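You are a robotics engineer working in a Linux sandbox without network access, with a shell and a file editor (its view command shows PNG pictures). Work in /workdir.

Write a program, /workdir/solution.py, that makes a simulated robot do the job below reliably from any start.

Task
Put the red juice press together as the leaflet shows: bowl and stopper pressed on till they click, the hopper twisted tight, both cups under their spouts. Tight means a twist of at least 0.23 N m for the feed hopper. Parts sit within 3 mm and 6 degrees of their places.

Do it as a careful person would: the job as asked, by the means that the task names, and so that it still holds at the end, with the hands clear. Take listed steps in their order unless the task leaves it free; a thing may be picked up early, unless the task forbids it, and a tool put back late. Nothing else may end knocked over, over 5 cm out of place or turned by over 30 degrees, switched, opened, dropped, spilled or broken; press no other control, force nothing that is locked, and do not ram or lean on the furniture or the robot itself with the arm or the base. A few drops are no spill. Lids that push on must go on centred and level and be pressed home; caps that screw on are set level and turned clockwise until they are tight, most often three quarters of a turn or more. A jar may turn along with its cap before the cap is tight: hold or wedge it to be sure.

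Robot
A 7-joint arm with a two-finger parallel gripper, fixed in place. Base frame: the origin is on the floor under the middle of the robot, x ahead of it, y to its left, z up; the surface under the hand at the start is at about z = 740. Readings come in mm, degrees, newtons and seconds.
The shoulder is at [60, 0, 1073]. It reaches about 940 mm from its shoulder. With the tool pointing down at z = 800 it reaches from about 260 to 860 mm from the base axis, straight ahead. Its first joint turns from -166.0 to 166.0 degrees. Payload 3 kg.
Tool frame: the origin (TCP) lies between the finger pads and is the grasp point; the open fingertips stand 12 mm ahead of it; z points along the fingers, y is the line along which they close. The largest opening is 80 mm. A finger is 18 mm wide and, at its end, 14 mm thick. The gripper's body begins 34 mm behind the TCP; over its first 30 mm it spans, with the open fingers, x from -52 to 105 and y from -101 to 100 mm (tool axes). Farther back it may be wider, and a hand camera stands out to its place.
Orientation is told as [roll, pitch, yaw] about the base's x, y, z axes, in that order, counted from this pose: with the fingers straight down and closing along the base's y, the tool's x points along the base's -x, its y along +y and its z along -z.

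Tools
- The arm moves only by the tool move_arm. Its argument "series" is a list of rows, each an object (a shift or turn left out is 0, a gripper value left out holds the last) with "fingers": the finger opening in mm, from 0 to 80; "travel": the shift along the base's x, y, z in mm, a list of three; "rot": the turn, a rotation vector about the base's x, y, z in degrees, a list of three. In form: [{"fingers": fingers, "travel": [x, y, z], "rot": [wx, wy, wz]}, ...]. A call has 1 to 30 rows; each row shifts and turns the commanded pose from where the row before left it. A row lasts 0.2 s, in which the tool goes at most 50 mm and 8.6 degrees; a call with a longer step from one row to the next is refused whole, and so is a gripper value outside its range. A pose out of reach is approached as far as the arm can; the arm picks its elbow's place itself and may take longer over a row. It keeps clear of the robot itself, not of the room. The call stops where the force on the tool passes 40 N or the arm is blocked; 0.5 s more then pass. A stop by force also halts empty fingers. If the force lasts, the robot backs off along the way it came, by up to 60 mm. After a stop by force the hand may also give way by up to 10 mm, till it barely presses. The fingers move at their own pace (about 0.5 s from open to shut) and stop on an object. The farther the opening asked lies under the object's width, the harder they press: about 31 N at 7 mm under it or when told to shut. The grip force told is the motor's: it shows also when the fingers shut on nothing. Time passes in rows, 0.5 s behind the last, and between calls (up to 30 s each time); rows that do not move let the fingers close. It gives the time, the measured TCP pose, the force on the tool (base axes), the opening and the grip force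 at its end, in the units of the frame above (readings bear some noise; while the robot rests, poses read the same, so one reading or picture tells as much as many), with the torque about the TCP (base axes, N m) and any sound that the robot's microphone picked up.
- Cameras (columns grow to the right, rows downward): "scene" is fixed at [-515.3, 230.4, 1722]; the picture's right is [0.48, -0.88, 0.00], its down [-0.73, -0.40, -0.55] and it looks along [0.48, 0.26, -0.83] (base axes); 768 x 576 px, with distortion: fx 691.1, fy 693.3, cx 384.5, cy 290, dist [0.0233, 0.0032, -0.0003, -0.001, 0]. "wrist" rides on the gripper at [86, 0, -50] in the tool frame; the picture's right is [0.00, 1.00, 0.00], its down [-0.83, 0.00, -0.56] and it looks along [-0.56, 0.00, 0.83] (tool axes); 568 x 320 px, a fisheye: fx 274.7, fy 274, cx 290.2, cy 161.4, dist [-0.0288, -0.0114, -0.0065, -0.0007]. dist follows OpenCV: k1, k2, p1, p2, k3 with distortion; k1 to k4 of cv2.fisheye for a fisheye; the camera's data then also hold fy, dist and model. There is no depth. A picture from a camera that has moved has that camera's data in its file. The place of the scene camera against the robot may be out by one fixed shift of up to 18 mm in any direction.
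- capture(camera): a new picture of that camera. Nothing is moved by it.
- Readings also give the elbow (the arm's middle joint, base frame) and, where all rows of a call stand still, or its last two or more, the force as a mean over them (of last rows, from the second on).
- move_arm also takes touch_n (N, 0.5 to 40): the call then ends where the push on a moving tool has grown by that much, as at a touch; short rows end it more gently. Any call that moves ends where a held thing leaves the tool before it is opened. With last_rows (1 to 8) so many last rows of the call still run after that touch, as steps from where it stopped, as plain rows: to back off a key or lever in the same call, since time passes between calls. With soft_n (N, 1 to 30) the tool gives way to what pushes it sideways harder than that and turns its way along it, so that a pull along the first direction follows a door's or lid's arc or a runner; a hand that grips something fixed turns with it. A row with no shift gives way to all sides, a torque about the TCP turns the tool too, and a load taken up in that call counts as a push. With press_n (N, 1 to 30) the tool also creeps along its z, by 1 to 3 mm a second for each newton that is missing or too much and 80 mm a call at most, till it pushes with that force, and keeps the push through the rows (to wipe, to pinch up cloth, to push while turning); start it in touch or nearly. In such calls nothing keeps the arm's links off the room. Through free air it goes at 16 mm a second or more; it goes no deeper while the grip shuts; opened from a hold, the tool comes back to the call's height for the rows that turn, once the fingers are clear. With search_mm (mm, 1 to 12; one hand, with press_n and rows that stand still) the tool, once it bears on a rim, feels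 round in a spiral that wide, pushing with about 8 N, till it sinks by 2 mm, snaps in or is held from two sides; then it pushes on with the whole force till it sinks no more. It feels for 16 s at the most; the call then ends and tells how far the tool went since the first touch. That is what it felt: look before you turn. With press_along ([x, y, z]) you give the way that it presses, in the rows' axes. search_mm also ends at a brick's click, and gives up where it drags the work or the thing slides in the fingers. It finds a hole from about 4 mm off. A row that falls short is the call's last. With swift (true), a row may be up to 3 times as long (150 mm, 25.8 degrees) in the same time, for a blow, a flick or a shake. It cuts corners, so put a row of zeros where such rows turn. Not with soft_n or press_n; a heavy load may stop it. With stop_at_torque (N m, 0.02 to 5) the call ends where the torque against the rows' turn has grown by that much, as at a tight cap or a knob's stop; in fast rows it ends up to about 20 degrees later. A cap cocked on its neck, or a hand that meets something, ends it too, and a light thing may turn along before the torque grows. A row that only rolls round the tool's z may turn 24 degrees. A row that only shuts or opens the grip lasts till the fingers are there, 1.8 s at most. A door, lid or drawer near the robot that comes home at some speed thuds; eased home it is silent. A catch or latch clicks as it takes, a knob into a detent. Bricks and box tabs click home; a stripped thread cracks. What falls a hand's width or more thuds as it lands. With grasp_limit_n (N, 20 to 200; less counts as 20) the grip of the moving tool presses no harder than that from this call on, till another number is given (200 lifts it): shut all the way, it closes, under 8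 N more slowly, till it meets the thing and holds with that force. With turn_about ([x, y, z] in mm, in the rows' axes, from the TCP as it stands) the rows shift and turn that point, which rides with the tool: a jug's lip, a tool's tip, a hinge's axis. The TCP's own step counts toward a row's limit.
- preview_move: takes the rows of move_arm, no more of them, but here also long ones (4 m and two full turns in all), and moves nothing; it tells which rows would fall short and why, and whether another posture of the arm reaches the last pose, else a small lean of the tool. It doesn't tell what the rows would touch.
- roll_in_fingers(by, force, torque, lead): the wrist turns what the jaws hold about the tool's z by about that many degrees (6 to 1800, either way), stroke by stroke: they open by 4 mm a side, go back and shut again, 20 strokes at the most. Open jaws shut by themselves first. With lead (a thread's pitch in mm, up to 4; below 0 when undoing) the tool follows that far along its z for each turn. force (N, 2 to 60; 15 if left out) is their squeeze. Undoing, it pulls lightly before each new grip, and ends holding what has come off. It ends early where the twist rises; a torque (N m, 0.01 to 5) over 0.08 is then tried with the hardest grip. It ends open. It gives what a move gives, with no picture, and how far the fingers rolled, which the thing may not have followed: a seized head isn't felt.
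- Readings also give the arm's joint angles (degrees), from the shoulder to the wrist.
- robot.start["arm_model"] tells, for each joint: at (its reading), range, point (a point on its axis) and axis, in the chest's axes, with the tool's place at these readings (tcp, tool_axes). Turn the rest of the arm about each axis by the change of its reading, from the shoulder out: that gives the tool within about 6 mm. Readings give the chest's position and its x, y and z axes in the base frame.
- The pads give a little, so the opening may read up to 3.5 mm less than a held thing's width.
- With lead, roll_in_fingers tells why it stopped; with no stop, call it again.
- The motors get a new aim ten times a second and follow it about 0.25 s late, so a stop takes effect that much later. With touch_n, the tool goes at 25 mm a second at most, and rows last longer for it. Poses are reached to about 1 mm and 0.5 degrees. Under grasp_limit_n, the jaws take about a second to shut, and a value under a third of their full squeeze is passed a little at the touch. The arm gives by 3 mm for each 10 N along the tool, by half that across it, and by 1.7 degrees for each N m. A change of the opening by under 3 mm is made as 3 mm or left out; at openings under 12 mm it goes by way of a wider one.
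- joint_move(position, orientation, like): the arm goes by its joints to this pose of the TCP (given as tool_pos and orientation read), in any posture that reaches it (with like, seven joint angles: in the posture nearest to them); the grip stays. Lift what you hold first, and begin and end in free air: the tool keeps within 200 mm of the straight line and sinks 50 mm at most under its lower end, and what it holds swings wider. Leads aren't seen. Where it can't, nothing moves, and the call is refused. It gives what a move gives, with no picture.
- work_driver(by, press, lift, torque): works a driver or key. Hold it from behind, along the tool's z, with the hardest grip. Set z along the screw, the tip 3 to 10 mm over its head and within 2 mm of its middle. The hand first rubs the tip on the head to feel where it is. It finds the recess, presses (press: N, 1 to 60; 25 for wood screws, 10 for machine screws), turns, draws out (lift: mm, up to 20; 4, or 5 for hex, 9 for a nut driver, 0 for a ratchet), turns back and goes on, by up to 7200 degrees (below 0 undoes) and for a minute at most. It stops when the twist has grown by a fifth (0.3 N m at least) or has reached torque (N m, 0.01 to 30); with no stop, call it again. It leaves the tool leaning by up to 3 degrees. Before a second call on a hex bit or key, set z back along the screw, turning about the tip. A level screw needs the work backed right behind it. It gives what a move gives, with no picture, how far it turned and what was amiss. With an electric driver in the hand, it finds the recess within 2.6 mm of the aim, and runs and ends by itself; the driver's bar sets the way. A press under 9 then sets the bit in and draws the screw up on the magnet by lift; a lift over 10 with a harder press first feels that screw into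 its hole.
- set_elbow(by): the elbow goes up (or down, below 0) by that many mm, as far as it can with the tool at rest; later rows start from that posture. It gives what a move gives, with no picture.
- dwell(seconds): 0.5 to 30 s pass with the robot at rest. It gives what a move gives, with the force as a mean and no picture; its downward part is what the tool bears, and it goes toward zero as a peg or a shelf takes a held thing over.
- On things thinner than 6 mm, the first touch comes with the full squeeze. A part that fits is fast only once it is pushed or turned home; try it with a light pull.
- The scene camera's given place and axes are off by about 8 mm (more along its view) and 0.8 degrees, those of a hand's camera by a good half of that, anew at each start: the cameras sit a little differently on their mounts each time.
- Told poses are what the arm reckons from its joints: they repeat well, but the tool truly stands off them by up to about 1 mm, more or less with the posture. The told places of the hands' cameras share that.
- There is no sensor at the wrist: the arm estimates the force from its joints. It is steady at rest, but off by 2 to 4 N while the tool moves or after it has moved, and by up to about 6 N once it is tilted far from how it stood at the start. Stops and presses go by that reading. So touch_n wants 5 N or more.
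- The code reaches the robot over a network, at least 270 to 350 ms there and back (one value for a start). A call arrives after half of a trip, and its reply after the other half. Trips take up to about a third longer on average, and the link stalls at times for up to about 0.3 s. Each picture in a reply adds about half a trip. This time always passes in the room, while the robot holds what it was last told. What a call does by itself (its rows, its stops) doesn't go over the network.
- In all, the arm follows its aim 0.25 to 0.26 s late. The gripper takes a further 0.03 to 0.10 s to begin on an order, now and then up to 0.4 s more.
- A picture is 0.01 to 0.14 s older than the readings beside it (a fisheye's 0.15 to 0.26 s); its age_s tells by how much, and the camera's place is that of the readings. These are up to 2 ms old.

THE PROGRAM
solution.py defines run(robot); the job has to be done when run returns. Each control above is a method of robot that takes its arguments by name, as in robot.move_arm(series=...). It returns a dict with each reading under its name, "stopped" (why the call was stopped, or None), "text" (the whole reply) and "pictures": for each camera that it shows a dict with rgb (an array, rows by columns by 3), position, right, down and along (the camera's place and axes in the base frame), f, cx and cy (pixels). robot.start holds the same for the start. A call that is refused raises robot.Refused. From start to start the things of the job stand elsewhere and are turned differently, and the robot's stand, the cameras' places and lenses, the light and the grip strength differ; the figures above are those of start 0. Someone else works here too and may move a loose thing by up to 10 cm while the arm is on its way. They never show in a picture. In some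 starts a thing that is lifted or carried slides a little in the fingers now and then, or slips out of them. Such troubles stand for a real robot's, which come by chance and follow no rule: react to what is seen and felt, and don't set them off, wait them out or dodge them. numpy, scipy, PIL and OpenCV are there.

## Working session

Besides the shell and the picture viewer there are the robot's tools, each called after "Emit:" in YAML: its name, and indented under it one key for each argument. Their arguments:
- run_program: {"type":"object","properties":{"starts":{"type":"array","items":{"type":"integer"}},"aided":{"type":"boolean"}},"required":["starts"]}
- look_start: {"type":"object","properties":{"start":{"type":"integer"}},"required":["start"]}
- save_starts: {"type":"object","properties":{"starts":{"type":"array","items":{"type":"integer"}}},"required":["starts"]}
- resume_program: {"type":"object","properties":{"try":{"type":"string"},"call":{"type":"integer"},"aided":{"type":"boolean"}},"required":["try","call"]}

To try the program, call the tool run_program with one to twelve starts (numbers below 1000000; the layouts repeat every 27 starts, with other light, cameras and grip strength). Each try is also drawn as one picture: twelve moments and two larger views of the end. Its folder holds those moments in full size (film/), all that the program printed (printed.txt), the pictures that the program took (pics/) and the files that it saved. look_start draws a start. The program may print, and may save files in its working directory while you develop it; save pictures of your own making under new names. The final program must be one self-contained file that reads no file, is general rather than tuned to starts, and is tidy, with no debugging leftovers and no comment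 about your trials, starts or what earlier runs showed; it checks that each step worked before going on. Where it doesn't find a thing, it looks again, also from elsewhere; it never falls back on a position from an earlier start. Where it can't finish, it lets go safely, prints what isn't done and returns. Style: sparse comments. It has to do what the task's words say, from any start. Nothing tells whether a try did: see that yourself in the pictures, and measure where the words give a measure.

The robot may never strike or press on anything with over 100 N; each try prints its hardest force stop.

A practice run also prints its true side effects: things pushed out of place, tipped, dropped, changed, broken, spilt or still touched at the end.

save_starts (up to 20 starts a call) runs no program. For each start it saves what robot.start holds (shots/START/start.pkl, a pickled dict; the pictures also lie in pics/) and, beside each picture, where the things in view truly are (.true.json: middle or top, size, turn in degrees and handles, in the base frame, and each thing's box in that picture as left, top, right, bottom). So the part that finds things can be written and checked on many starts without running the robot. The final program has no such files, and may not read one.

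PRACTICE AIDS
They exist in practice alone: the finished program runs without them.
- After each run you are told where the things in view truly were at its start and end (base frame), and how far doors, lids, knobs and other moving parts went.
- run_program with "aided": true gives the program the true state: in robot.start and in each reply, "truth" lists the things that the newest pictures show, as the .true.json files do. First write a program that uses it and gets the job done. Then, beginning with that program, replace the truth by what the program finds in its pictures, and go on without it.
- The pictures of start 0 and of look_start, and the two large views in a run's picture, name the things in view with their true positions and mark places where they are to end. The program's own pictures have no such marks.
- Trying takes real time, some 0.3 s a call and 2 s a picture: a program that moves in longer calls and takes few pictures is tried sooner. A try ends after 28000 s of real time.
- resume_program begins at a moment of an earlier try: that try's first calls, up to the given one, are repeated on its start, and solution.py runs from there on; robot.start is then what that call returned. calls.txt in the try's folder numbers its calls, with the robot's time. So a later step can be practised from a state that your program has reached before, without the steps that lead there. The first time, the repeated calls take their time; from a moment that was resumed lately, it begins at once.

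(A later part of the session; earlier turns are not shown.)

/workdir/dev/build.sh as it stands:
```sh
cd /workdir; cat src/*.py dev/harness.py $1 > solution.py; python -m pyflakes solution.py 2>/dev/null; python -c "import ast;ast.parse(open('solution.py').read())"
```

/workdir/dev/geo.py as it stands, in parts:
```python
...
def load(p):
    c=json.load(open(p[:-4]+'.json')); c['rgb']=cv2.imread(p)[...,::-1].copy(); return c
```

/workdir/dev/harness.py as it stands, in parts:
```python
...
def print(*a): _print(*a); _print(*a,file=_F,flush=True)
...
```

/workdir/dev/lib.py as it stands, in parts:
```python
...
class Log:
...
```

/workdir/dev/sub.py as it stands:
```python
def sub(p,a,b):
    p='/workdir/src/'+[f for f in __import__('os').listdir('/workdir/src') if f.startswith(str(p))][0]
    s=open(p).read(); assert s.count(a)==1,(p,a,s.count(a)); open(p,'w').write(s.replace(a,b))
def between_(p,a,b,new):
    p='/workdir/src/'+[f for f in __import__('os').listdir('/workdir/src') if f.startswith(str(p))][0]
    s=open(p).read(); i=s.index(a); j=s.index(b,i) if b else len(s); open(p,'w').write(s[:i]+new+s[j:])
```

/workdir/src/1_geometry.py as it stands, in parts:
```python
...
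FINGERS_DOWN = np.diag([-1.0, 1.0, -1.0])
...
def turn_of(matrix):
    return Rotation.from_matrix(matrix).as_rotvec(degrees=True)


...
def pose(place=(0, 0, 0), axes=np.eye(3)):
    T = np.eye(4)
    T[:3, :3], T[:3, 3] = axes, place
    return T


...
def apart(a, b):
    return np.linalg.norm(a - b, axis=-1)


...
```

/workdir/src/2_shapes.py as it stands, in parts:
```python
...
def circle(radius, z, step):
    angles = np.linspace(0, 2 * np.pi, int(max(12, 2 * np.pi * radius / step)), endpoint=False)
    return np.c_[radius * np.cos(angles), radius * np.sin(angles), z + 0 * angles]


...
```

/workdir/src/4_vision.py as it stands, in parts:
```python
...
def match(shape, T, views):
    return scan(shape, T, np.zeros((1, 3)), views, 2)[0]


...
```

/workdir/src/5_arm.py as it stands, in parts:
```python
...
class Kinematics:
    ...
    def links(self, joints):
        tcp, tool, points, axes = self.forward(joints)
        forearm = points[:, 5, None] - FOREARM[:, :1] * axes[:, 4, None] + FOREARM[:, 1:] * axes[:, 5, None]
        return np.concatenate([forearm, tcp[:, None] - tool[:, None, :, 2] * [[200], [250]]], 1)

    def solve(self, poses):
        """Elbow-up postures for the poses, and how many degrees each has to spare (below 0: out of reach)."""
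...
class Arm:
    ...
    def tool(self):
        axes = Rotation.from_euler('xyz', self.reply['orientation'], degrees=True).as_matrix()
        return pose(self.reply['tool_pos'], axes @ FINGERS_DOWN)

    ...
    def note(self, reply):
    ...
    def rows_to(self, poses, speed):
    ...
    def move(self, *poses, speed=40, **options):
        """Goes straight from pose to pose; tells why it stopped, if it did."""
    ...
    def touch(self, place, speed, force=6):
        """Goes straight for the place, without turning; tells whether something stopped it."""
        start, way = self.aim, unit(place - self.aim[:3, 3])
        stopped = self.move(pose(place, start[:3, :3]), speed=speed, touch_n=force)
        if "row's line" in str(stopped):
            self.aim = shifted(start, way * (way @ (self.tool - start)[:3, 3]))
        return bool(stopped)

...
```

View /workdir/dev/a.png

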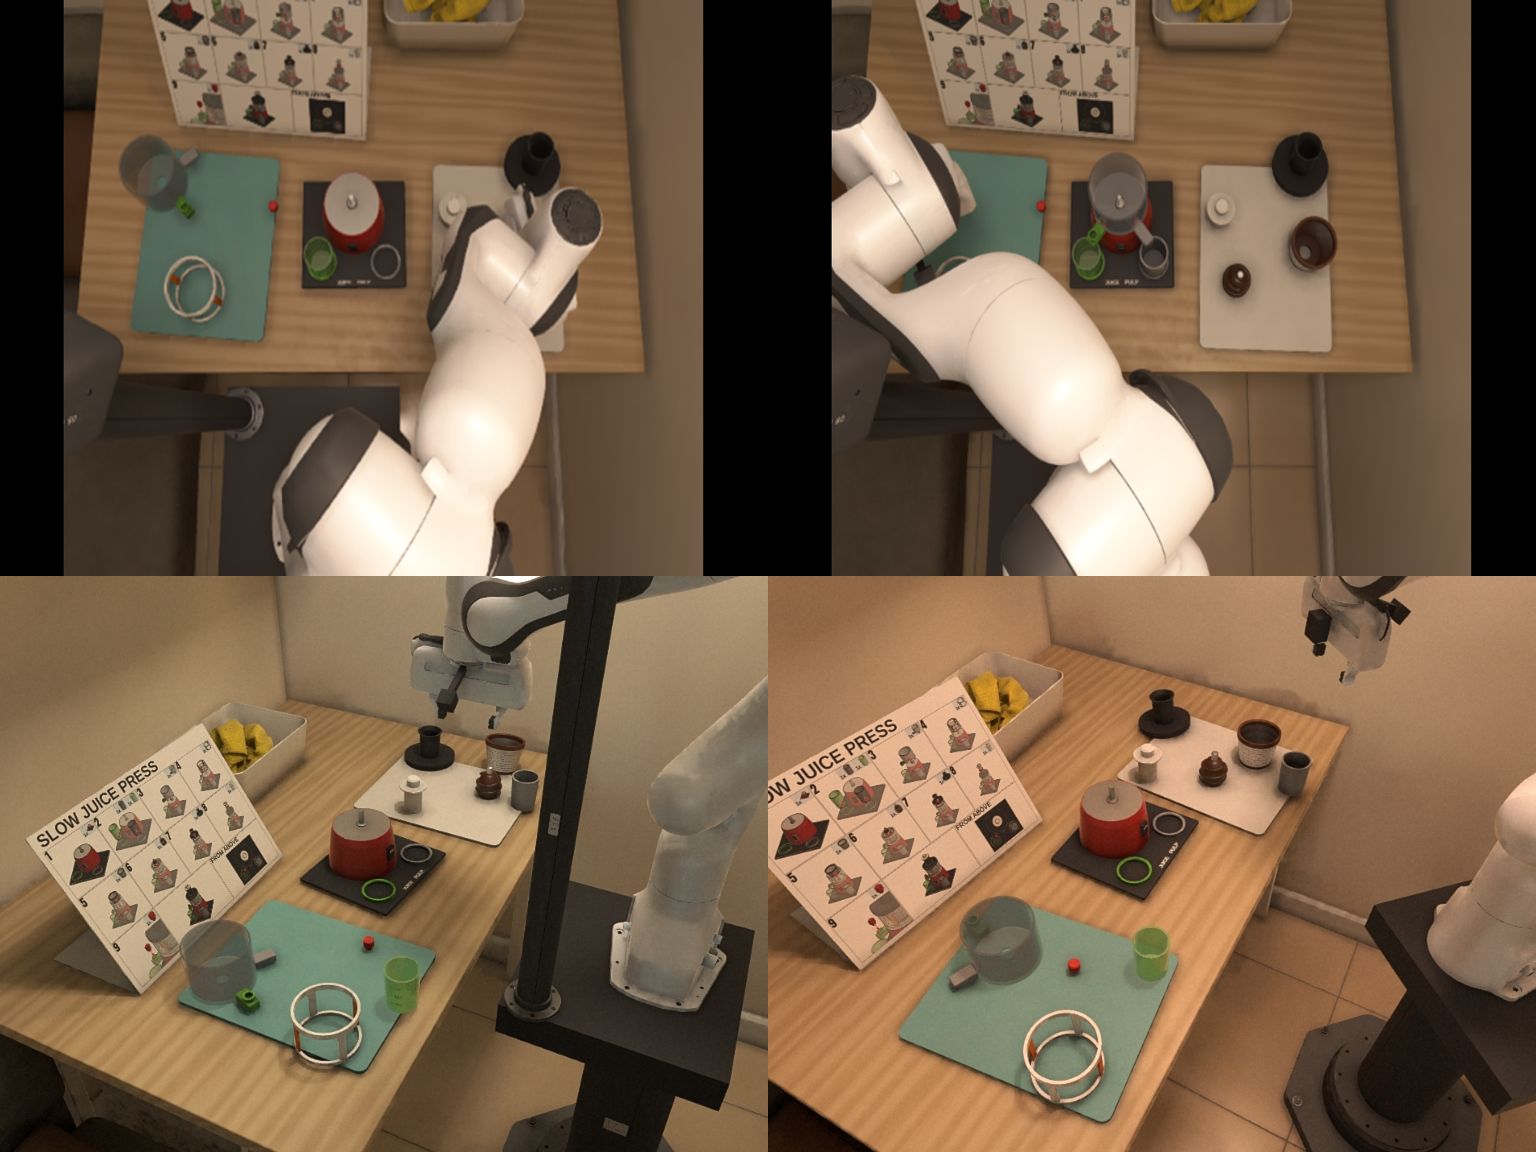

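```bash
cd /workdir; cat dev/lib.py | head -40; python - <<'E'
import pickle,numpy as np,cv2
from PIL import Image
# which saved scene pictures see the mast region?
out=[]
for i in range(40):
    s=pickle.load(open(f'shots/{i}/start.pkl','rb')); c=s['pictures']['scene']
    A=np.array([c['right'],c['down'],c['along']]); 
    def pr(p):
        q=A@(np.array(p)-c['position']); return (q[:2]/q[2]*c['f']+[c['cx'],c['cy']]) if q[2]>0 else np.array([-1,-1])
    r=[pr([-110,170,z]) for z in (740,1000,1250,1400,1500)]
    print(i,[tuple(np.round(x).astype(int).tolist()) for x in r if 0<x[0]<768 and 0<x[1]<576])
E
```

```text
import glob,pickle,sys,time,os
_src=''.join(open(f).read() for f in sorted(glob.glob('/workdir/src/*.py')))
exec(compile(_src,'solution','exec'))
def debug(*a): pass
np.set_printoptions(suppress=True,precision=2,linewidth=200)
NAMES={'juicer motor':MOTOR,'juice cup':JUICE_CUP,'pulp cup':PULP_CUP,'juicing bowl':BOWL,'wiper cage':CAGE,'strainer basket':STRAINER,'auger':AUGER,'feed hopper':HOPPER,'pusher':PUSHER,'spout stopper':STOPPER,'juicer leaflet':LEAFLET}
def tpose(t):
    R=rz(t['yaw']); c=np.array(t['centre']); off={'juicer motor':[0,27,0],'juicing bowl':[0,11,0]}.get(t['name'],[0,0,0])
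    c=c+R@off; c[2]=t['foot_top_z'][0]; return pose(c,R)
def loadlog(f,mount=None):
    log,st=pickle.load(open(f,'rb')); mount=np.zeros(6) if mount is None else mount; truth={}
    for l in log: truth.update({t['name']:t for t in l[2]})
    return [(l[0],View(l[1],mount,l[3],l[4])) for l in log if l[1]['model']=='fisheye'],truth,mount,st
def draw(v,items,k=2,gain=1.3):
    im=np.clip(v.lens['rgb'][...,::-1]*gain*(0.6+0.4*v.free[...,None]),0,255).astype(np.uint8); im=cv2.resize(im,None,fx=k,fy=k,interpolation=cv2.INTER_CUBIC)
    for sh,T,*col in items:
        p,_=sh.outline(carry(inverse(T),v.place))
        for u in v.project(carry(T,p)): cv2.circle(im,tuple(int(a) for a in np.round(((u+.5)*k-.5)*8)),6,col[0] if col else (255,0,255),-1,cv2.LINE_AA,3)
    return np.ascontiguousarray(im[::-1,::-1])
def sheet(ims,cols,out='/workdir/dev/a.png'):
    ims=list(ims)
    while len(ims)%cols: ims.append(ims[0]*0)
    cv2.imwrite(out,np.vstack([np.hstack(ims[i:i+cols]) for i in range(0,len(ims),cols)]))

class Log:
    def __init__(s,run):
        s.log,s.events,s.mount,s.start=pickle.load(open(f'/workdir/runs/{run}/log2.pkl','rb'))
    def view(s,p):
        l=s.log[p-1]; return View(dict(l[1],rgb=cv2.imdecode(l[1]['rgb'],1)),s.mount,l[3],l[4])
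    def truth(s,p):
        t={}
        for l in s.log[:p]: t.update({x['name']:x for x in l[2]})
        return t
    def bench(s,p,which=-1):
        e=[e for e in s.events if e[0]<=p][which]; b=Bench(Kinematics(s.start)); b.area=e[4]
        for t,(T,h,sd) in zip((b.motor,b.leaflet,*b.parts),e[3]): t.pose,t.home,t.seated=T,h,sd
        return b
0 [(556, 476), (603, 401), (683, 276), (766, 144)]
1 [(557, 522), (593, 470), (647, 394), (695, 327), (738, 266)]
2 [(696, 525), (748, 387)]
3 [(47, 544)]
4 []
5 [(735, 395)]
6 [(14, 519)]
7 [(562, 427), (599, 288), (653, 86)]
8 [(669, 530), (745, 411)]
9 [(716, 471)]
10 [(718, 381)]
11 [(654, 461), (721, 341)]
12 [(716, 398)]
13 []
14 [(757, 508)]
15 [(729, 396)]
16 [(228, 518), (181, 552)]
17 []
18 [(722, 441)]
19 [(653, 466), (730, 382)]
20 [(626, 451), (671, 351), (733, 213)]
21 [(720, 526)]
22 [(662, 457), (748, 403)]
23 []
24 [(619, 531), (688, 477)]
25 [(672, 493), (715, 351)]
26 [(739, 479)]
27 [(561, 463), (596, 301), (646, 71)]
28 [(596, 543), (663, 492)]
29 [(650, 493), (732, 454)]
30 [(662, 499), (737, 381)]
31 []
32 [(742, 468)]
33 [(632, 572), (705, 454)]
34 [(524, 414), (544, 287), (569, 126), (588, 3)]
35 []
36 [(633, 541), (705, 428)]
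37 []
38 [(646, 501), (682, 354), (729, 167), (765, 24)]
39 []
```

```bash
cd /workdir; python - <<'E'
import pickle,numpy as np,cv2,json
ims=[]
def cam(i):
    if i==135:
        c=json.load(open('runs/065_start135/pics/000_scene.json')); c['rgb']=cv2.imread('runs/065_start135/pics/000_scene.png')[...,::-1]; return c
    return pickle.load(open(f'shots/{i}/start.pkl','rb'))['pictures']['scene']
for i in (0,1,34,38,135,20):
    c=cam(i); im=np.ascontiguousarray(np.clip(c['rgb'][...,::-1]*1.4,0,255).astype(np.uint8))
    A=np.array([c['right'],c['down'],c['along']])
    for z in range(740,1700,100):
        q=A@(np.array([-140,170,z])-c['position'])
        if q[2]>0:
            u=q[:2]/q[2]*c['f']+[c['cx'],c['cy']]
            if abs(u).max()<2000: cv2.circle(im,tuple(int(a) for a in u),3,(0,255,255),-1); cv2.putText(im,str(z),(int(u[0])+6,int(u[1])),0,0.4,(0,255,255))
    ims.append(cv2.resize(im,(640,480)))
cv2.imwrite('dev/a.png',np.vstack([np.hstack(ims[:3]),np.hstack(ims[3:])]))
E
```

```text
(no output)
```

View /workdir/dev/a.png

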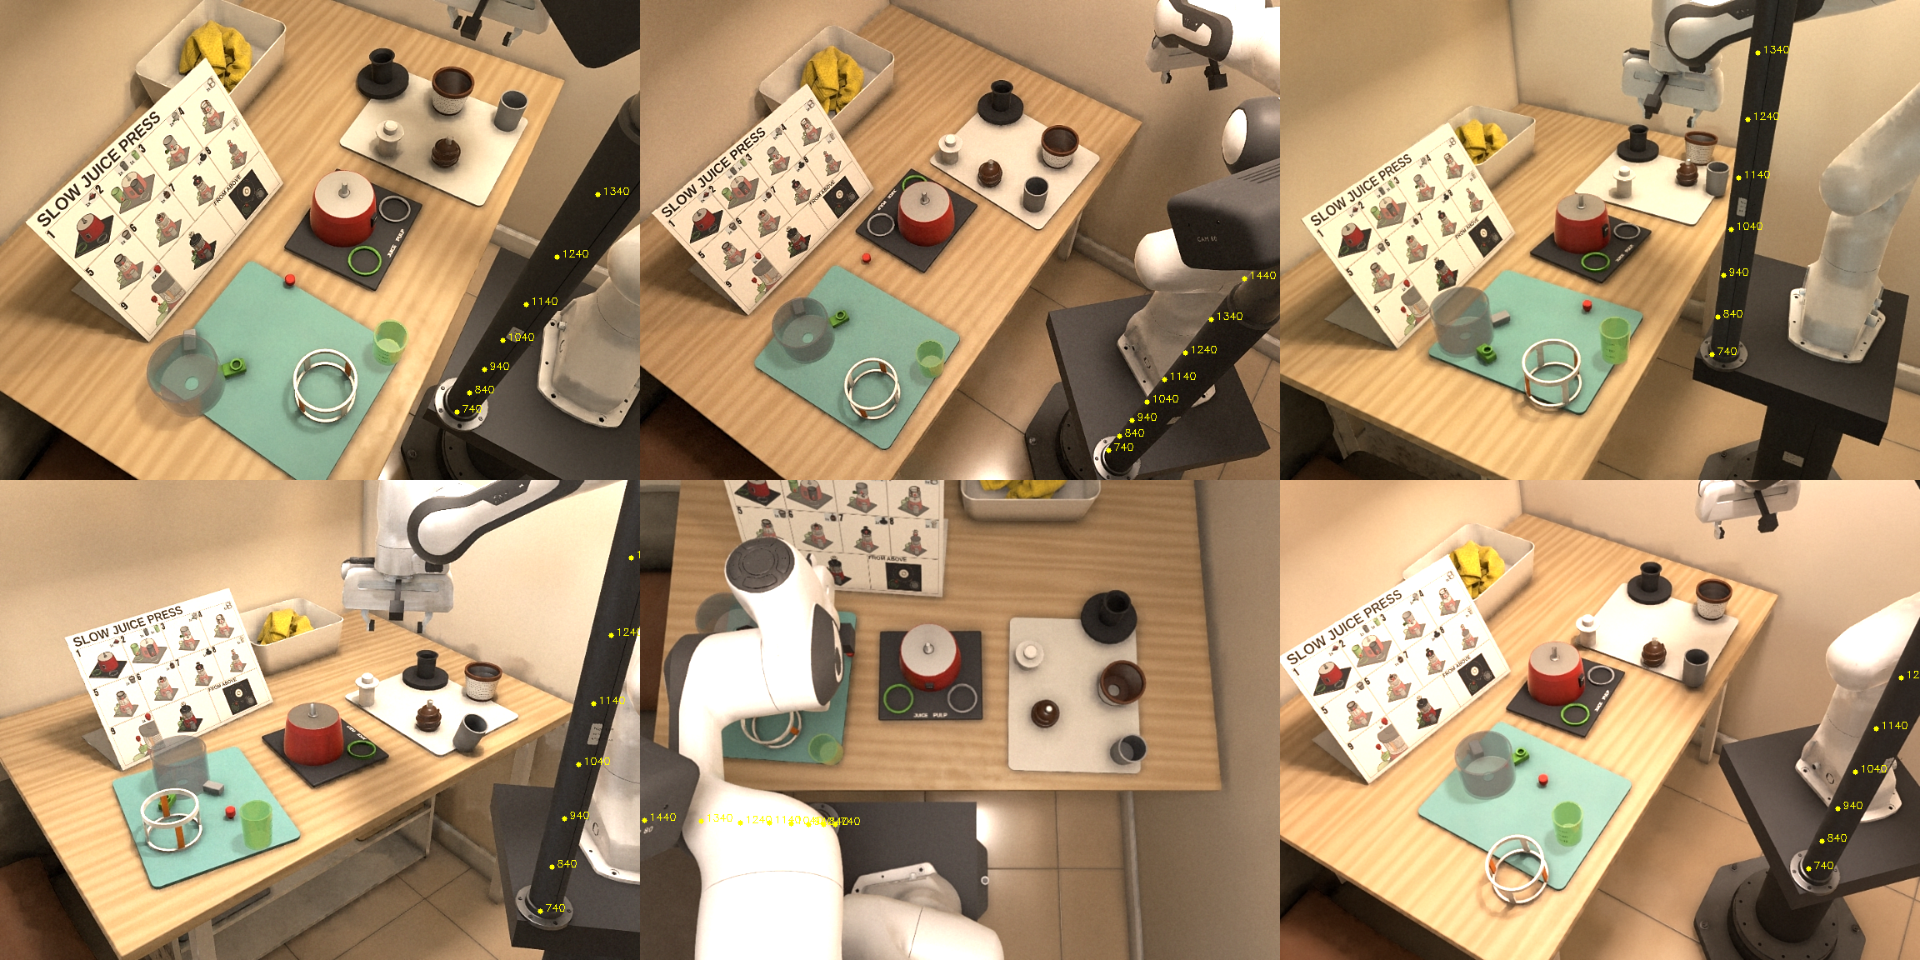

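```bash
cd /workdir; cat > dev/t40.py <<'E'
exec(open('/workdir/dev/lib.py').read())
import re
K=Kinematics(Log('065_start135').start)
MAST=np.array([-140,160])
for f in sorted(glob.glob('runs/06*_start*/trace.txt')):
    rows=[]
    for l in open(f):
        m=re.match(r'(\d+) (\w+) .*? t[\d.]+ (\[.*?\]) (\[.*?\]) F .* J (\[.*?\])',l)
        if m: rows.append((int(m[1]),eval(m[3]),eval(m[4]),eval(m[5])))
    if not rows: continue
    J=np.array([r[3] for r in rows],float); T=np.array([pose(r[1],Rotation.from_euler('xyz',r[2],degrees=True).as_matrix()@FINGERS_DOWN) for r in rows])
    d=apart(K.links(J)[...,:2],MAST); Ju=K.solve(T)[0]; du=apart(K.links(Ju)[...,:2],MAST)
    if du.min()<190:
        print(f); last=None
        for r,a,b,ju in zip(rows,d,du,Ju):
            if b.min()<190 and (last is None or abs(b.min()-last)>8):
                print('  ',r[0],r[1],r[3],'actual',a.min().round(),a.argmin(),'elbow-up',b.min().round(),b.argmin(),ju.round()); last=b.min()
E
python dev/t40.py
```

```text
runs/062_start124/trace.txt
   183 [104.1, 427.1, 890.0] [85, 0, 1, 151, -31, 30, -24] actual 189.0 3 elbow-up 189.0 3 [ 86.  -0.   0. 151. -31.  30. -24.]
runs/063_start124/trace.txt
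   55 [108.2, 424.0, 891.6] [77, -2, 8, 152, -33, 29, -22] actual 189.0 3 elbow-up 188.0 3 [ 85.  -1.   0. 152. -33.  29. -22.]
runs/063_start133/trace.txt
   117 [59.8, 258.7, 983.1] [71, -41, 17, 166, 17, 68, -170] actual 110.0 3 elbow-up 132.0 3 [  88.  -40.   -1.  167.    5.   66. -160.]
runs/064_start135/trace.txt
   3 [21.9, 394.6, 1018.6] [81, -23, 14, 150, 7, 53, 32] actual 115.0 4 elbow-up 128.0 3 [ 95. -22.  -0. 150.   0.  52.  37.]
   6 [121.4, 391.8, 1018.4] [85, -23, -4, 150, -2, 52, -36] actual 186.0 4 elbow-up 182.0 4 [ 81. -22.  -0. 150.   0.  52. -38.]
   21 [-81.1, 395.0, 991.8] [93, -20, 16, 155, 26, 37, -64] actual 70.0 4 elbow-up 85.0 3 [110. -20.  -3. 155.  16.  35. -56.]
   24 [-116.7, 479.9, 1026.5] [90, -3, 20, 129, 2, 54, -73] actual 119.0 5 elbow-up 120.0 4 [110.  -3.  -0. 129.   0.  54. -72.]
   27 [-86.8, 566.7, 991.3] [84, 14, 18, 112, 10, 59, -116] actual 203.0 6 elbow-up 187.0 6 [ 100.   14.    1.  112.   15.   60. -119.]
runs/064_start142/trace.txt
   3 [-30.9, 488.0, 1019.1] [86, -5, 14, 133, 1, 52, 35] actual 153.0 4 elbow-up 152.0 4 [101.  -5.   0. 133.  -0.  52.  36.]
   6 [24.3, 427.0, 988.2] [91, -19, 4, 157, 3, 28, -2] actual 126.0 3 elbow-up 127.0 3 [ 95. -19.  -0. 157.   0.  28.  -0.]
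   21 [-106.7, 444.9, 993.6] [100, -10, 9, 146, 19, 36, -57] actual 95.0 4 elbow-up 99.0 4 [110. -10.  -1. 146.  16.  35. -54.]
   24 [-141.5, 530.4, 1029.5] [99, 6, 12, 118, -2, 56, -69] actual 138.0 6 elbow-up 131.0 6 [111.   6.  -0. 118.  -0.  57. -70.]
   45 [-264.5, 350.3, 911.9] [58, 19, 71, 136, -9, 46, 63] actual 94.0 4 elbow-up 53.0 6 [129.   6.   1. 135.  16.  47.  45.]
   52 [-277.2, 410.7, 895.5] [58, 60, 80, 117, -54, 75, -120] actual 186.0 3 elbow-up 79.0 6 [ 127.   18.    1.  121.    7.   54. -160.]
   58 [-266.2, 360.0, 865.7] [68, 29, 62, 132, -30, 47, -130] actual 115.0 4 elbow-up 51.0 6 [ 130.   13.    1.  134.    6.   42. -156.]
   59 [-266.8, 360.5, 840.8] [71, 32, 58, 132, -33, 44, -128] actual 122.0 4 elbow-up 59.0 6 [ 130.   17.    1.  134.    7.   39. -157.]
   62 [-263.9, 352.6, 797.2] [76, 37, 51, 132, -39, 40, -125] actual 123.0 3 elbow-up 73.0 6 [ 130.   22.    2.  134.    8.   33. -157.]
   66 [-263.7, 352.2, 822.9] [73, 34, 55, 133, -36, 42, -127] actual 119.0 3 elbow-up 61.0 6 [ 130.   18.    1.  135.    8.   36. -157.]
   68 [-263.7, 352.4, 912.4] [58, 23, 73, 134, -22, 51, -135] actual 94.0 4 elbow-up 46.0 6 [ 131.    7.    0.  134.    6.   48. -155.]
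   69 [-174.7, 437.0, 918.5] [69, 11, 50, 133, -16, 46, -34] actual 117.0 4 elbow-up 98.0 6 [119.   7.  -0. 133.  -4.  45. -43.]
   70 [-46.9, 503.9, 925.2] [73, 8, 30, 134, -21, 39, 89] actual 171.0 4 elbow-up 159.0 4 [105.   7.  -1. 135. -15.  38.  85.]
   72 [-40.8, 507.6, 832.2] [80, 21, 21, 133, -36, 30, 108] actual 199.0 3 elbow-up 183.0 4 [106.  19.  -4. 134. -20.  26.  97.]
   79 [-47.5, 504.3, 870.6] [78, 15, 25, 134, -30, 34, 103] actual 183.0 4 elbow-up 171.0 6 [106.  14.  -2. 135. -18.  31.  95.]
   135 [-346.5, 577.5, 902.3] [133, 34, -8, 100, -6, 35, 38] actual 131.0 6 elbow-up 135.0 6 [129.  34.  -3. 100. -10.  35.  41.]
   139 [-347.5, 634.8, 872.3] [120, 47, 3, 78, -4, 50, 3] actual 193.0 6 elbow-up 189.0 6 [123.  47.  -0.  78.  -0.  50.   1.]
   148 [-349.2, 638.4, 941.0] [120, 43, 4, 75, -3, 57, 2] actual 179.0 6 elbow-up 175.0 6 [123.  43.  -0.  75.  -0.  57.   1.]
   172 [-306.8, 496.8, 935.3] [121, 23, 2, 108, 16, 54, -113] actual 117.0 6 elbow-up 115.0 6 [ 121.   23.    2.  108.   16.   54. -113.]
   175 [-338.5, 464.1, 895.6] [123, 25, 5, 112, 16, 46, -110] actual 109.0 6 elbow-up 106.0 6 [ 125.   25.    3.  112.   18.   47. -111.]
   178 [-321.8, 405.6, 895.7] [90, 18, 40, 134, -8, 21, -30] actual 103.0 5 elbow-up 45.0 6 [130.  14.   3. 134.  19.  22. -50.]
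   182 [-377.2, 428.5, 884.9] [117, 27, 18, 111, 2, 46, 71] actual 108.0 6 elbow-up 93.0 6 [131.  26.   2. 111.  12.  47.  65.]
   183 [-376.6, 428.4, 859.6] [117, 30, 18, 111, 2, 43, 71] actual 119.0 6 elbow-up 102.0 6 [131.  29.   3. 111.  12.  44.  64.]
   186 [-380.0, 420.2, 815.5] [119, 34, 17, 112, 0, 38, 73] actual 128.0 6 elbow-up 115.0 6 [132.  33.   3. 112.  12.  38.  65.]
   190 [-380.6, 420.5, 841.2] [118, 32, 17, 112, 0, 40, 73] actual 124.0 6 elbow-up 105.0 6 [132.  30.   3. 112.  12.  41.  65.]
   192 [-380.5, 420.2, 930.2] [111, 23, 25, 111, 0, 50, 75] actual 97.0 6 elbow-up 71.0 6 [133.  21.   2. 111.  11.  51.  67.]
   193 [-130.8, 558.4, 996.1] [75, 13, 35, 117, -11, 51, -61] actual 181.0 6 elbow-up 144.0 6 [109.  11.  -0. 117.  -2.  50. -68.]
   206 [39.1, 498.8, 983.2] [64, -7, 29, 145, 7, 28, -5] actual 164.0 4 elbow-up 172.0 4 [ 92.  -6.  -0. 145.   0.  28.  -0.]
   406 [34.0, 579.4, 1144.8] [79, -9, 17, 126, -33, 40, 64] actual 157.0 4 elbow-up 164.0 4 [ 95.  -8.   2. 126. -36.  41.  66.]
   407 [33.9, 579.6, 1089.3] [77, -5, 19, 130, -40, 34, 71] actual 169.0 4 elbow-up 176.0 4 [ 94.  -5.   1. 129. -42.  35.  73.]
   411 [-16.3, 424.9, 983.4] [86, -13, 14, 147, 4, 46, 94] actual 117.0 4 elbow-up 124.0 4 [100. -13.  -0. 147.   0.  46.  97.]
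   420 [-120.5, 634.4, 1038.0] [84, 23, 26, 95, -11, 65, -160] actual 214.0 6 elbow-up 180.0 6 [ 106.   21.   -0.   95.   -0.   64. -166.]
   425 [34.5, 578.4, 1145.3] [88, -8, 9, 126, -34, 41, 65] actual 159.0 4 elbow-up 164.0 4 [ 95.  -8.   2. 126. -36.  42.  66.]
   426 [33.9, 578.7, 1090.2] [86, -5, 10, 130, -40, 34, 72] actual 170.0 4 elbow-up 175.0 4 [ 94.  -5.   1. 130. -41.  35.  72.]
   433 [-13.0, 579.8, 1042.5] [84, 8, 14, 113, -2, 60, 96] actual 197.0 6 elbow-up 190.0 6 [ 97.   8.   0. 113.   0.  60.  95.]
   436 [39.6, 498.1, 1027.3] [86, -11, 7, 142, 2, 35, -2] actual 160.0 4 elbow-up 165.0 4 [ 92. -11.   0. 142.  -0.  35.  -0.]
   448 [41.5, 453.1, 993.4] [85, -15, 8, 153, 4, 28, -3] actual 142.0 4 elbow-up 149.0 4 [ 92. -15.  -0. 153.   0.  28.  -0.]
   451 [-46.5, 578.5, 1018.4] [82, 10, 19, 114, -4, 56, 101] actual 195.0 6 elbow-up 180.0 6 [100.  10.  -0. 114.  -0.  56.  98.]
   454 [-207.3, 442.2, 882.0] [95, 14, 26, 134, -11, 34, 101] actual 117.0 4 elbow-up 93.0 6 [121.  12.  -0. 134.  -0.  33.  93.]
   457 [-169.8, 463.0, 882.2] [73, 17, 42, 134, -19, 35, -18] actual 144.0 4 elbow-up 114.0 6 [116.  12.   0. 134.   0.  34. -31.]
   458 [-150.9, 471.5, 882.9] [60, 20, 52, 133, -28, 37, -74] actual 164.0 4 elbow-up 124.0 6 [114.  12.  -0. 134.  -0.  34. -93.]
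   461 [-207.3, 510.7, 871.0] [66, 47, 59, 107, -41, 69, -154] actual 244.0 4 elbow-up 149.0 6 [ 118.   27.   -0.  109.   -0.   57. -180.]
   466 [-174.6, 464.2, 868.7] [89, 18, 26, 129, 0, 40, -128] actual 164.0 6 elbow-up 130.0 6 [ 114.   16.    1.  129.   11.   41. -136.]
   467 [-174.6, 464.9, 814.2] [92, 26, 22, 128, -4, 34, -126] actual 185.0 4 elbow-up 147.0 6 [ 113.   24.    3.  128.   12.   35. -137.]
   470 [-178.4, 456.3, 770.8] [94, 31, 21, 128, -6, 29, -124] actual 185.0 4 elbow-up 158.0 6 [ 113.   29.    4.  128.   12.   30. -137.]
   474 [-178.4, 455.9, 795.4] [92, 28, 23, 129, -5, 32, -124] actual 181.0 4 elbow-up 148.0 6 [ 113.   26.    3.  129.   12.   32. -137.]
   476 [-178.5, 456.0, 885.7] [87, 16, 29, 130, 1, 43, -127] actual 156.0 6 elbow-up 121.0 6 [ 115.   14.    1.  130.   11.   43. -135.]
   477 [-67.6, 510.3, 998.9] [90, 0, 15, 130, -5, 47, 2] actual 149.0 4 elbow-up 149.0 4 [105.   0.  -0. 130.  -5.  47.   2.]
   479 [-21.3, 524.2, 912.0] [89, 9, 10, 136, -18, 29, 60] actual 184.0 4 elbow-up 180.0 4 [101.   9.  -1. 136. -14.  29.  58.]
   483 [-21.2, 526.2, 880.1] [90, 14, 9, 135, -21, 26, 64] actual 194.0 4 elbow-up 188.0 6 [102.  13.  -2. 135. -16.  25.  60.]
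   490 [-26.7, 519.4, 922.6] [89, 7, 11, 136, -18, 32, 61] actual 175.0 4 elbow-up 172.0 4 [101.   7.  -1. 136. -15.  31.  59.]
   492 [-27.2, 519.1, 978.3] [88, 1, 13, 134, -12, 39, 56] actual 161.0 4 elbow-up 160.0 4 [101.   1.  -0. 134. -12.  39.  56.]
   493 [-33.4, 525.5, 992.5] [87, 3, 13, 127, -1, 50, 65] actual 176.0 6 elbow-up 172.0 6 [100.   3.   0. 127.  -0.  50.  65.]
runs/065_start135/trace.txt
   3 [21.5, 394.9, 1018.5] [81, -23, 14, 150, 7, 52, 31] actual 115.0 4 elbow-up 128.0 3 [ 96. -22.  -0. 150.   0.  52.  37.]
   6 [121.3, 391.5, 1018.4] [85, -23, -4, 151, -2, 52, -36] actual 186.0 4 elbow-up 181.0 4 [ 81. -23.   0. 151.  -0.  52. -37.]
   21 [-81.2, 394.6, 990.7] [92, -20, 16, 155, 26, 37, -63] actual 74.0 4 elbow-up 85.0 3 [110. -20.  -3. 155.  16.  35. -56.]
   24 [-116.5, 480.4, 1026.1] [89, -3, 21, 129, 1, 54, -72] actual 119.0 5 elbow-up 120.0 4 [110.  -3.   0. 129.  -0.  54. -71.]
   27 [-86.1, 567.5, 990.4] [83, 15, 19, 112, 10, 59, -116] actual 208.0 6 elbow-up 188.0 6 [ 100.   14.    1.  112.   15.   60. -119.]
   45 [-143.4, 316.8, 912.2] [6, 24, 109, 154, -16, 44, 68] actual 80.0 3 elbow-up 48.0 4 [120.  -9.  -1. 154.  17.  44.  43.]
   48 [-100.6, 345.4, 900.5] [8, 53, 93, 153, -53, 54, -40] actual 145.0 2 elbow-up 83.0 4 [113.  -8.  -1. 156.  22.  38. -94.]
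   52 [-146.4, 379.0, 896.6] [30, 63, 88, 136, -58, 75, -114] actual 169.0 2 elbow-up 99.0 4 [ 117.    4.    0.  141.    8.   49. -162.]
   56 [-138.8, 352.2, 897.0] [20, 42, 90, 147, -40, 50, -10] actual 132.0 2 elbow-up 81.0 4 [116.  -2.  -0. 149.  19.  43. -53.]
   58 [-131.4, 326.7, 838.6] [32, 20, 76, 158, 0, 24, 73] actual 103.0 2 elbow-up 94.0 4 [116.   4.   1. 155.  42.  31.  43.]
   65 [-143.7, 316.5, 822.7] [42, 21, 69, 158, -1, 20, 75] actual 88.0 2 elbow-up 84.0 5 [118.   7.   3. 155.  45.  28.  43.]
   67 [-143.8, 317.3, 912.4] [0, 25, 112, 158, -6, 36, 83] actual 85.0 2 elbow-up 61.0 4 [119. -10.  -2. 157.  30.  41.  57.]
   68 [-49.7, 405.1, 919.0] [4, 30, 100, 149, -53, 50, -15] actual 144.0 2 elbow-up 92.0 3 [106.  -7.   1. 152. -16.  34. -42.]
   69 [-3.7, 431.5, 921.6] [4, 32, 98, 147, -68, 56, -58] actual 169.0 2 elbow-up 118.0 3 [100.  -5.   1. 151. -36.  33. -78.]
   70 [-3.6, 432.7, 832.5] [26, 34, 71, 145, -82, 49, -48] actual 191.0 2 elbow-up 151.0 3 [103.  10.  -5. 148. -54.  22. -62.]
   73 [-2.7, 433.1, 802.1] [32, 38, 64, 144, -88, 50, -44] actual 194.0 2 elbow-up 163.0 3 [105.  16.  -8. 146. -60.  19. -56.]
   75 [-16.0, 425.1, 844.4] [25, 31, 75, 146, -78, 49, -48] actual 174.0 2 elbow-up 135.0 3 [104.   8.  -3. 150. -51.  24. -63.]
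   77 [-16.5, 424.7, 869.4] [19, 28, 82, 147, -73, 49, -51] actual 167.0 2 elbow-up 125.0 3 [103.   3.  -1. 151. -46.  27. -67.]
   85 [-18.3, 470.9, 953.3] [44, -3, 55, 140, 4, 42, 93] actual 155.0 4 elbow-up 157.0 4 [ 99.  -2.   0. 140.  -0.  42.  96.]
   164 [-299.5, 558.2, 901.7] [111, 28, 11, 111, 6, 31, -39] actual 151.0 6 elbow-up 136.0 6 [119.  27.   3. 110.  12.  31. -44.]
   167 [-325.9, 569.9, 912.7] [119, 34, 6, 93, -4, 52, -29] actual 153.0 6 elbow-up 147.0 6 [124.  34.   0.  94.   0.  52. -31.]
   170 [-320.4, 533.6, 900.9] [126, 26, 0, 115, 0, 26, 0] actual 112.0 6 elbow-up 112.0 6 [126.  26.  -0. 115.  -0.  26.   0.]
   174 [-351.1, 586.0, 872.0] [109, 44, 19, 86, -11, 52, -81] actual 198.0 6 elbow-up 173.0 6 [123.  42.   1.  86.   5.  51. -90.]
   177 [-356.0, 584.1, 826.6] [111, 48, 17, 85, -11, 48, -81] actual 205.0 6 elbow-up 184.0 6 [123.  47.   2.  85.   5.  48. -90.]
   183 [-356.0, 584.1, 941.2] [108, 39, 21, 84, -9, 59, -81] actual 183.0 6 elbow-up 155.0 6 [124.  37.   1.  84.   5.  58. -89.]
   197 [15.2, 515.3, 998.6] [84, 0, 11, 130, 0, 50, 95] actual 188.0 6 elbow-up 188.0 6 [ 95.   0.   0. 130.   0.  50.  95.]
   200 [64.2, 431.6, 981.6] [93, -18, -4, 157, -2, 26, 0] actual 154.0 3 elbow-up 153.0 3 [ 90. -17.  -0. 157.   1.  26.  -1.]
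   206 [-269.7, 437.8, 895.4] [117, 20, 9, 117, 4, 55, -157] actual 104.0 6 elbow-up 96.0 6 [ 125.   20.    1.  117.    7.   56. -159.]
   212 [-241.4, 393.8, 903.5] [126, 9, -2, 134, 18, 44, -21] actual 75.0 6 elbow-up 75.0 6 [123.   9.   1. 134.  17.  44. -21.]
   245 [-244.7, 392.2, 1050.4] [22, 18, 106, 126, -6, 64, 15] actual 97.0 4 elbow-up 62.0 5 [124.  -4.  -0. 126.  13.  64.   0.]
```

```bash
cd /workdir; cat > solution.py <<'E'
import numpy as np
def run(robot):
    def show(n,r): print(n,r['tool_pos'],r['orientation'],np.round(r['joint angles']),r['elbow'],r['stopped'],[k for k in r if k.startswith('out')]); return r
    show('start',robot.start)
    r=show('elbow',robot.set_elbow(by=-30)); print(r['text'][:600])
    rows=[{'travel':[-18/12,-16/12,6/12],'rot':[0,0,-70/12]}]*12
    show('go',robot.move_arm(series=rows))
    r=show('elbow',robot.set_elbow(by=-30))
    show('go',robot.move_arm(series=[{'travel':[0,0,0],'rot':[0,0,-3]}]*5))
E
sed -n 1,3p runs/065_start135/calls.txt
```

```text
1 0.2 s capture
2 0.9 s preview_move
3 3.3 s move_arm
```

Emit:
resume_program:
  try: "065_start135"
  call: 212
  aided: true

```text
start 135: the program ran to its end; ended at 418 s after 4 calls; force stops 0; side effects: none; picture: runs/066_start135/film.png
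truly, at the start (base frame, mm): juicer motor middle [65.0, 488.0, 804.0], turned 0.0 degrees; juice cup middle [-143.0, 318.0, 784.0], turned -90.0 degrees; pulp cup middle [472.0, 318.0, 784.0], turned 161.0 degrees; wiper cage middle [-259.0, 378.0, 782.0], turned 67.0 degrees; strainer basket middle [460.0, 453.0, 785.0], turned -175.0 degrees; auger middle [308.0, 397.0, 784.0], turned 94.0 degrees; pusher middle [273.0, 516.0, 788.0], turned -91.0 degrees; juicing bowl middle [-344.0, 583.0, 789.0], turned 87.0 degrees; feed hopper middle [457.0, 620.0, 785.0], turned -53.0 degrees; spout stopper middle [-110.0, 535.0, 759.0], turned 116.0 degrees; teal draining board middle [-252.0, 472.0, 744.0], turned -4.0 degrees; juicer leaflet middle [-114.0, 779.0, 873.0], turned -4.0 degrees
truly, at the end (base frame, mm): juicer motor middle [65.0, 488.0, 804.0], turned 0.0 degrees; juice cup middle [-4.0, 432.0, 788.0], turned 85.0 degrees; pulp cup middle [133.0, 434.0, 788.0], turned -94.0 degrees; wiper cage middle [-259.0, 378.0, 782.0], turned 67.0 degrees; strainer basket middle [460.0, 453.0, 785.0], turned -175.0 degrees; auger middle [308.0, 397.0, 784.0], turned 94.0 degrees; pusher middle [273.0, 516.0, 788.0], turned -91.0 degrees; juicing bowl middle [65.0, 503.0, 879.0], turned 0.0 degrees; feed hopper middle [457.0, 620.0, 785.0], turned -53.0 degrees; spout stopper middle [-110.0, 535.0, 759.0], turned 116.0 degrees; teal draining board middle [-252.0, 472.0, 744.0], turned -4.0 degrees; juicer leaflet middle [-114.0, 779.0, 873.0], turned -4.0 degrees
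start [-241.5, 394.1, 903.8] [12.8, 3.6, 132.2] [126.   9.  -2. 134.  18.  44. -21.] [-15.0, 106.9, 1372.0] stopped in row 23: the arm was blocked (arm near the robot's body); the commanded pose is now the measured one []
elbow [-240.8, 394.7, 903.8] [12.7, 3.6, 132.0] [ 53.  26.  70. 134. -19.  44.   5.] [96.2, 178.9, 1343.1] None []
time: 410.4
tool_pos: [-240.8, 394.7, 903.8]
orientation: [12.7, 3.6, 132.0]
ft_force: [-0.5, 0.8, -0.4]
torque: [-0.17, -0.15, 0.03]
opening: 54.0
grasp_force: 0.2
joint angles: [53.4, 26.5, 70.3, 133.7, -18.6, 44.1, 5.4]
elbow: [96.2, 178.9, 1343.1]
chest position: [-0.1, -0.2, 1073.1]
chest axes: [[1.0, 0.0, 0.0], [0.0, 1.0, 0.0], [0.0, 0.0, 1.0]]
stops so far: 1
go [-259.0, 377.9, 909.7] [12.8, 3.7, 62.2] [ 46.  24.  78. 144. -33.  25.  88.] [101.0, 158.1, 1355.8] None []
elbow [-258.9, 378.5, 909.8] [12.7, 3.6, 62.4] [ 43.  36.  81. 141. -51.  33. 100.] [148.2, 190.9, 1323.1] None []
go [-258.8, 378.3, 910.1] [13.0, 3.7, 47.0] [ 46.  24.  78. 144. -42.  24. 111.] [102.1, 159.0, 1355.1] None []
```

```bash
cd /workdir; python - <<'E'
exec(open('/workdir/dev/sub.py').read())
between_(5,"    def move(self, *poses","    def touch(",'''    def move(self, *poses, speed=40, swerves=2, **options):
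        """Goes straight from pose to pose; tells why it stopped, if it did."""
        rows = self.rows_to(poses, speed)
        self.aim = poses[-1]
        for first in range(0, len(rows), 30):
            if self.note(self.robot.move_arm(series=rows[first:first + 30], **options)):
                break
        if swerves and "robot's body" in str(self.reply['stopped']):
            # Lowering the elbow swings the forearm away from the robot's mast.
            self.note(self.robot.set_elbow(by=-30))
            nearest = np.argmin([max(self.offset(T)) for T in poses])
            return self.move(*poses[nearest:], speed=speed, swerves=swerves - 1, **options)
        return self.reply['stopped']

''')
between_(5,"    def is_at(self",None,'''    def offset(self, T):
        return apart(self.tool[:3, 3], T[:3, 3]), np.linalg.norm(turn_of(self.tool[:3, :3] @ T[:3, :3].T))

    def is_at(self, T, within):
        return max(self.offset(T)) < within
''')
E
grep -n "fingers=" src/*.py; grep -n "is_at(" src/*.py | grep -v ", [0-9]"; sh dev/build.sh; cat dev/mkresume.py | head -30; grep -n "verify bowl" runs/065_start135/debug.txt
```

```text
src/5_arm.py:227:    def is_at(self, T, within):
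exec(open('/workdir/dev/lib.py').read())
import base64,re
L=Log(sys.argv[1]); k=[i for i,e in enumerate(L.events) if ' '.join(str(x) for x in e[1][:2]).startswith(sys.argv[2])][int(sys.argv[3]) if len(sys.argv)>3 else 0]; e=L.events[k]
line=[l for l in open(f'/workdir/runs/{sys.argv[1]}/debug.txt') if l.startswith('  [') and ' p' in l[:12]][k]; print(line[:100])
state=[(T,h,sd) for T,h,sd in e[3]]
blob=base64.b64encode(pickle.dumps((L.start,L.mount,state,e[4]))).decode()
name=str(e[1][1]) if isinstance(e[1][1],str) else ''
open('/workdir/dev/resume.py','w').write(f'''
import base64
_st,_mount,_state,_area=_pk.loads(base64.b64decode("{blob}"))
_K=Kinematics
def Kinematics(start): return _K(_st)
def _survey(self):
    b=self.bench; self.mount[:]=_mount; b.area=_area
    for t,(T,h,sd) in zip((b.motor,b.leaflet,*b.parts),_state): t.pose,t.home,t.seated=T,h,sd
    for p in b.parts: p.is_fast=p.is_fast or (p.seated and not (p.name=='hopper' and p.name=='{name}'))
    self.twists=int(b.hopper.is_fast)
    if {e[1][0]=='survey'}: b.fence([p.home for p in b.parts if p.home is not None] + [b.motor.pose[:3,3] + polar(110, angle) for angle in range(0, 360, 45)])
    self.arm.note(self.robot.move_arm(series=[{{}}])); self.arm.aim=self.arm.tool
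Job.survey=_survey
''')
72:  [204 p51 388s c61] verify bowl <[ 64.1 514.9 837.7] [-0.3  0.1  0.4] err[-0.7  1.1 -0.2] tilt 0/0 yaw 0.4> 0.23 True
```

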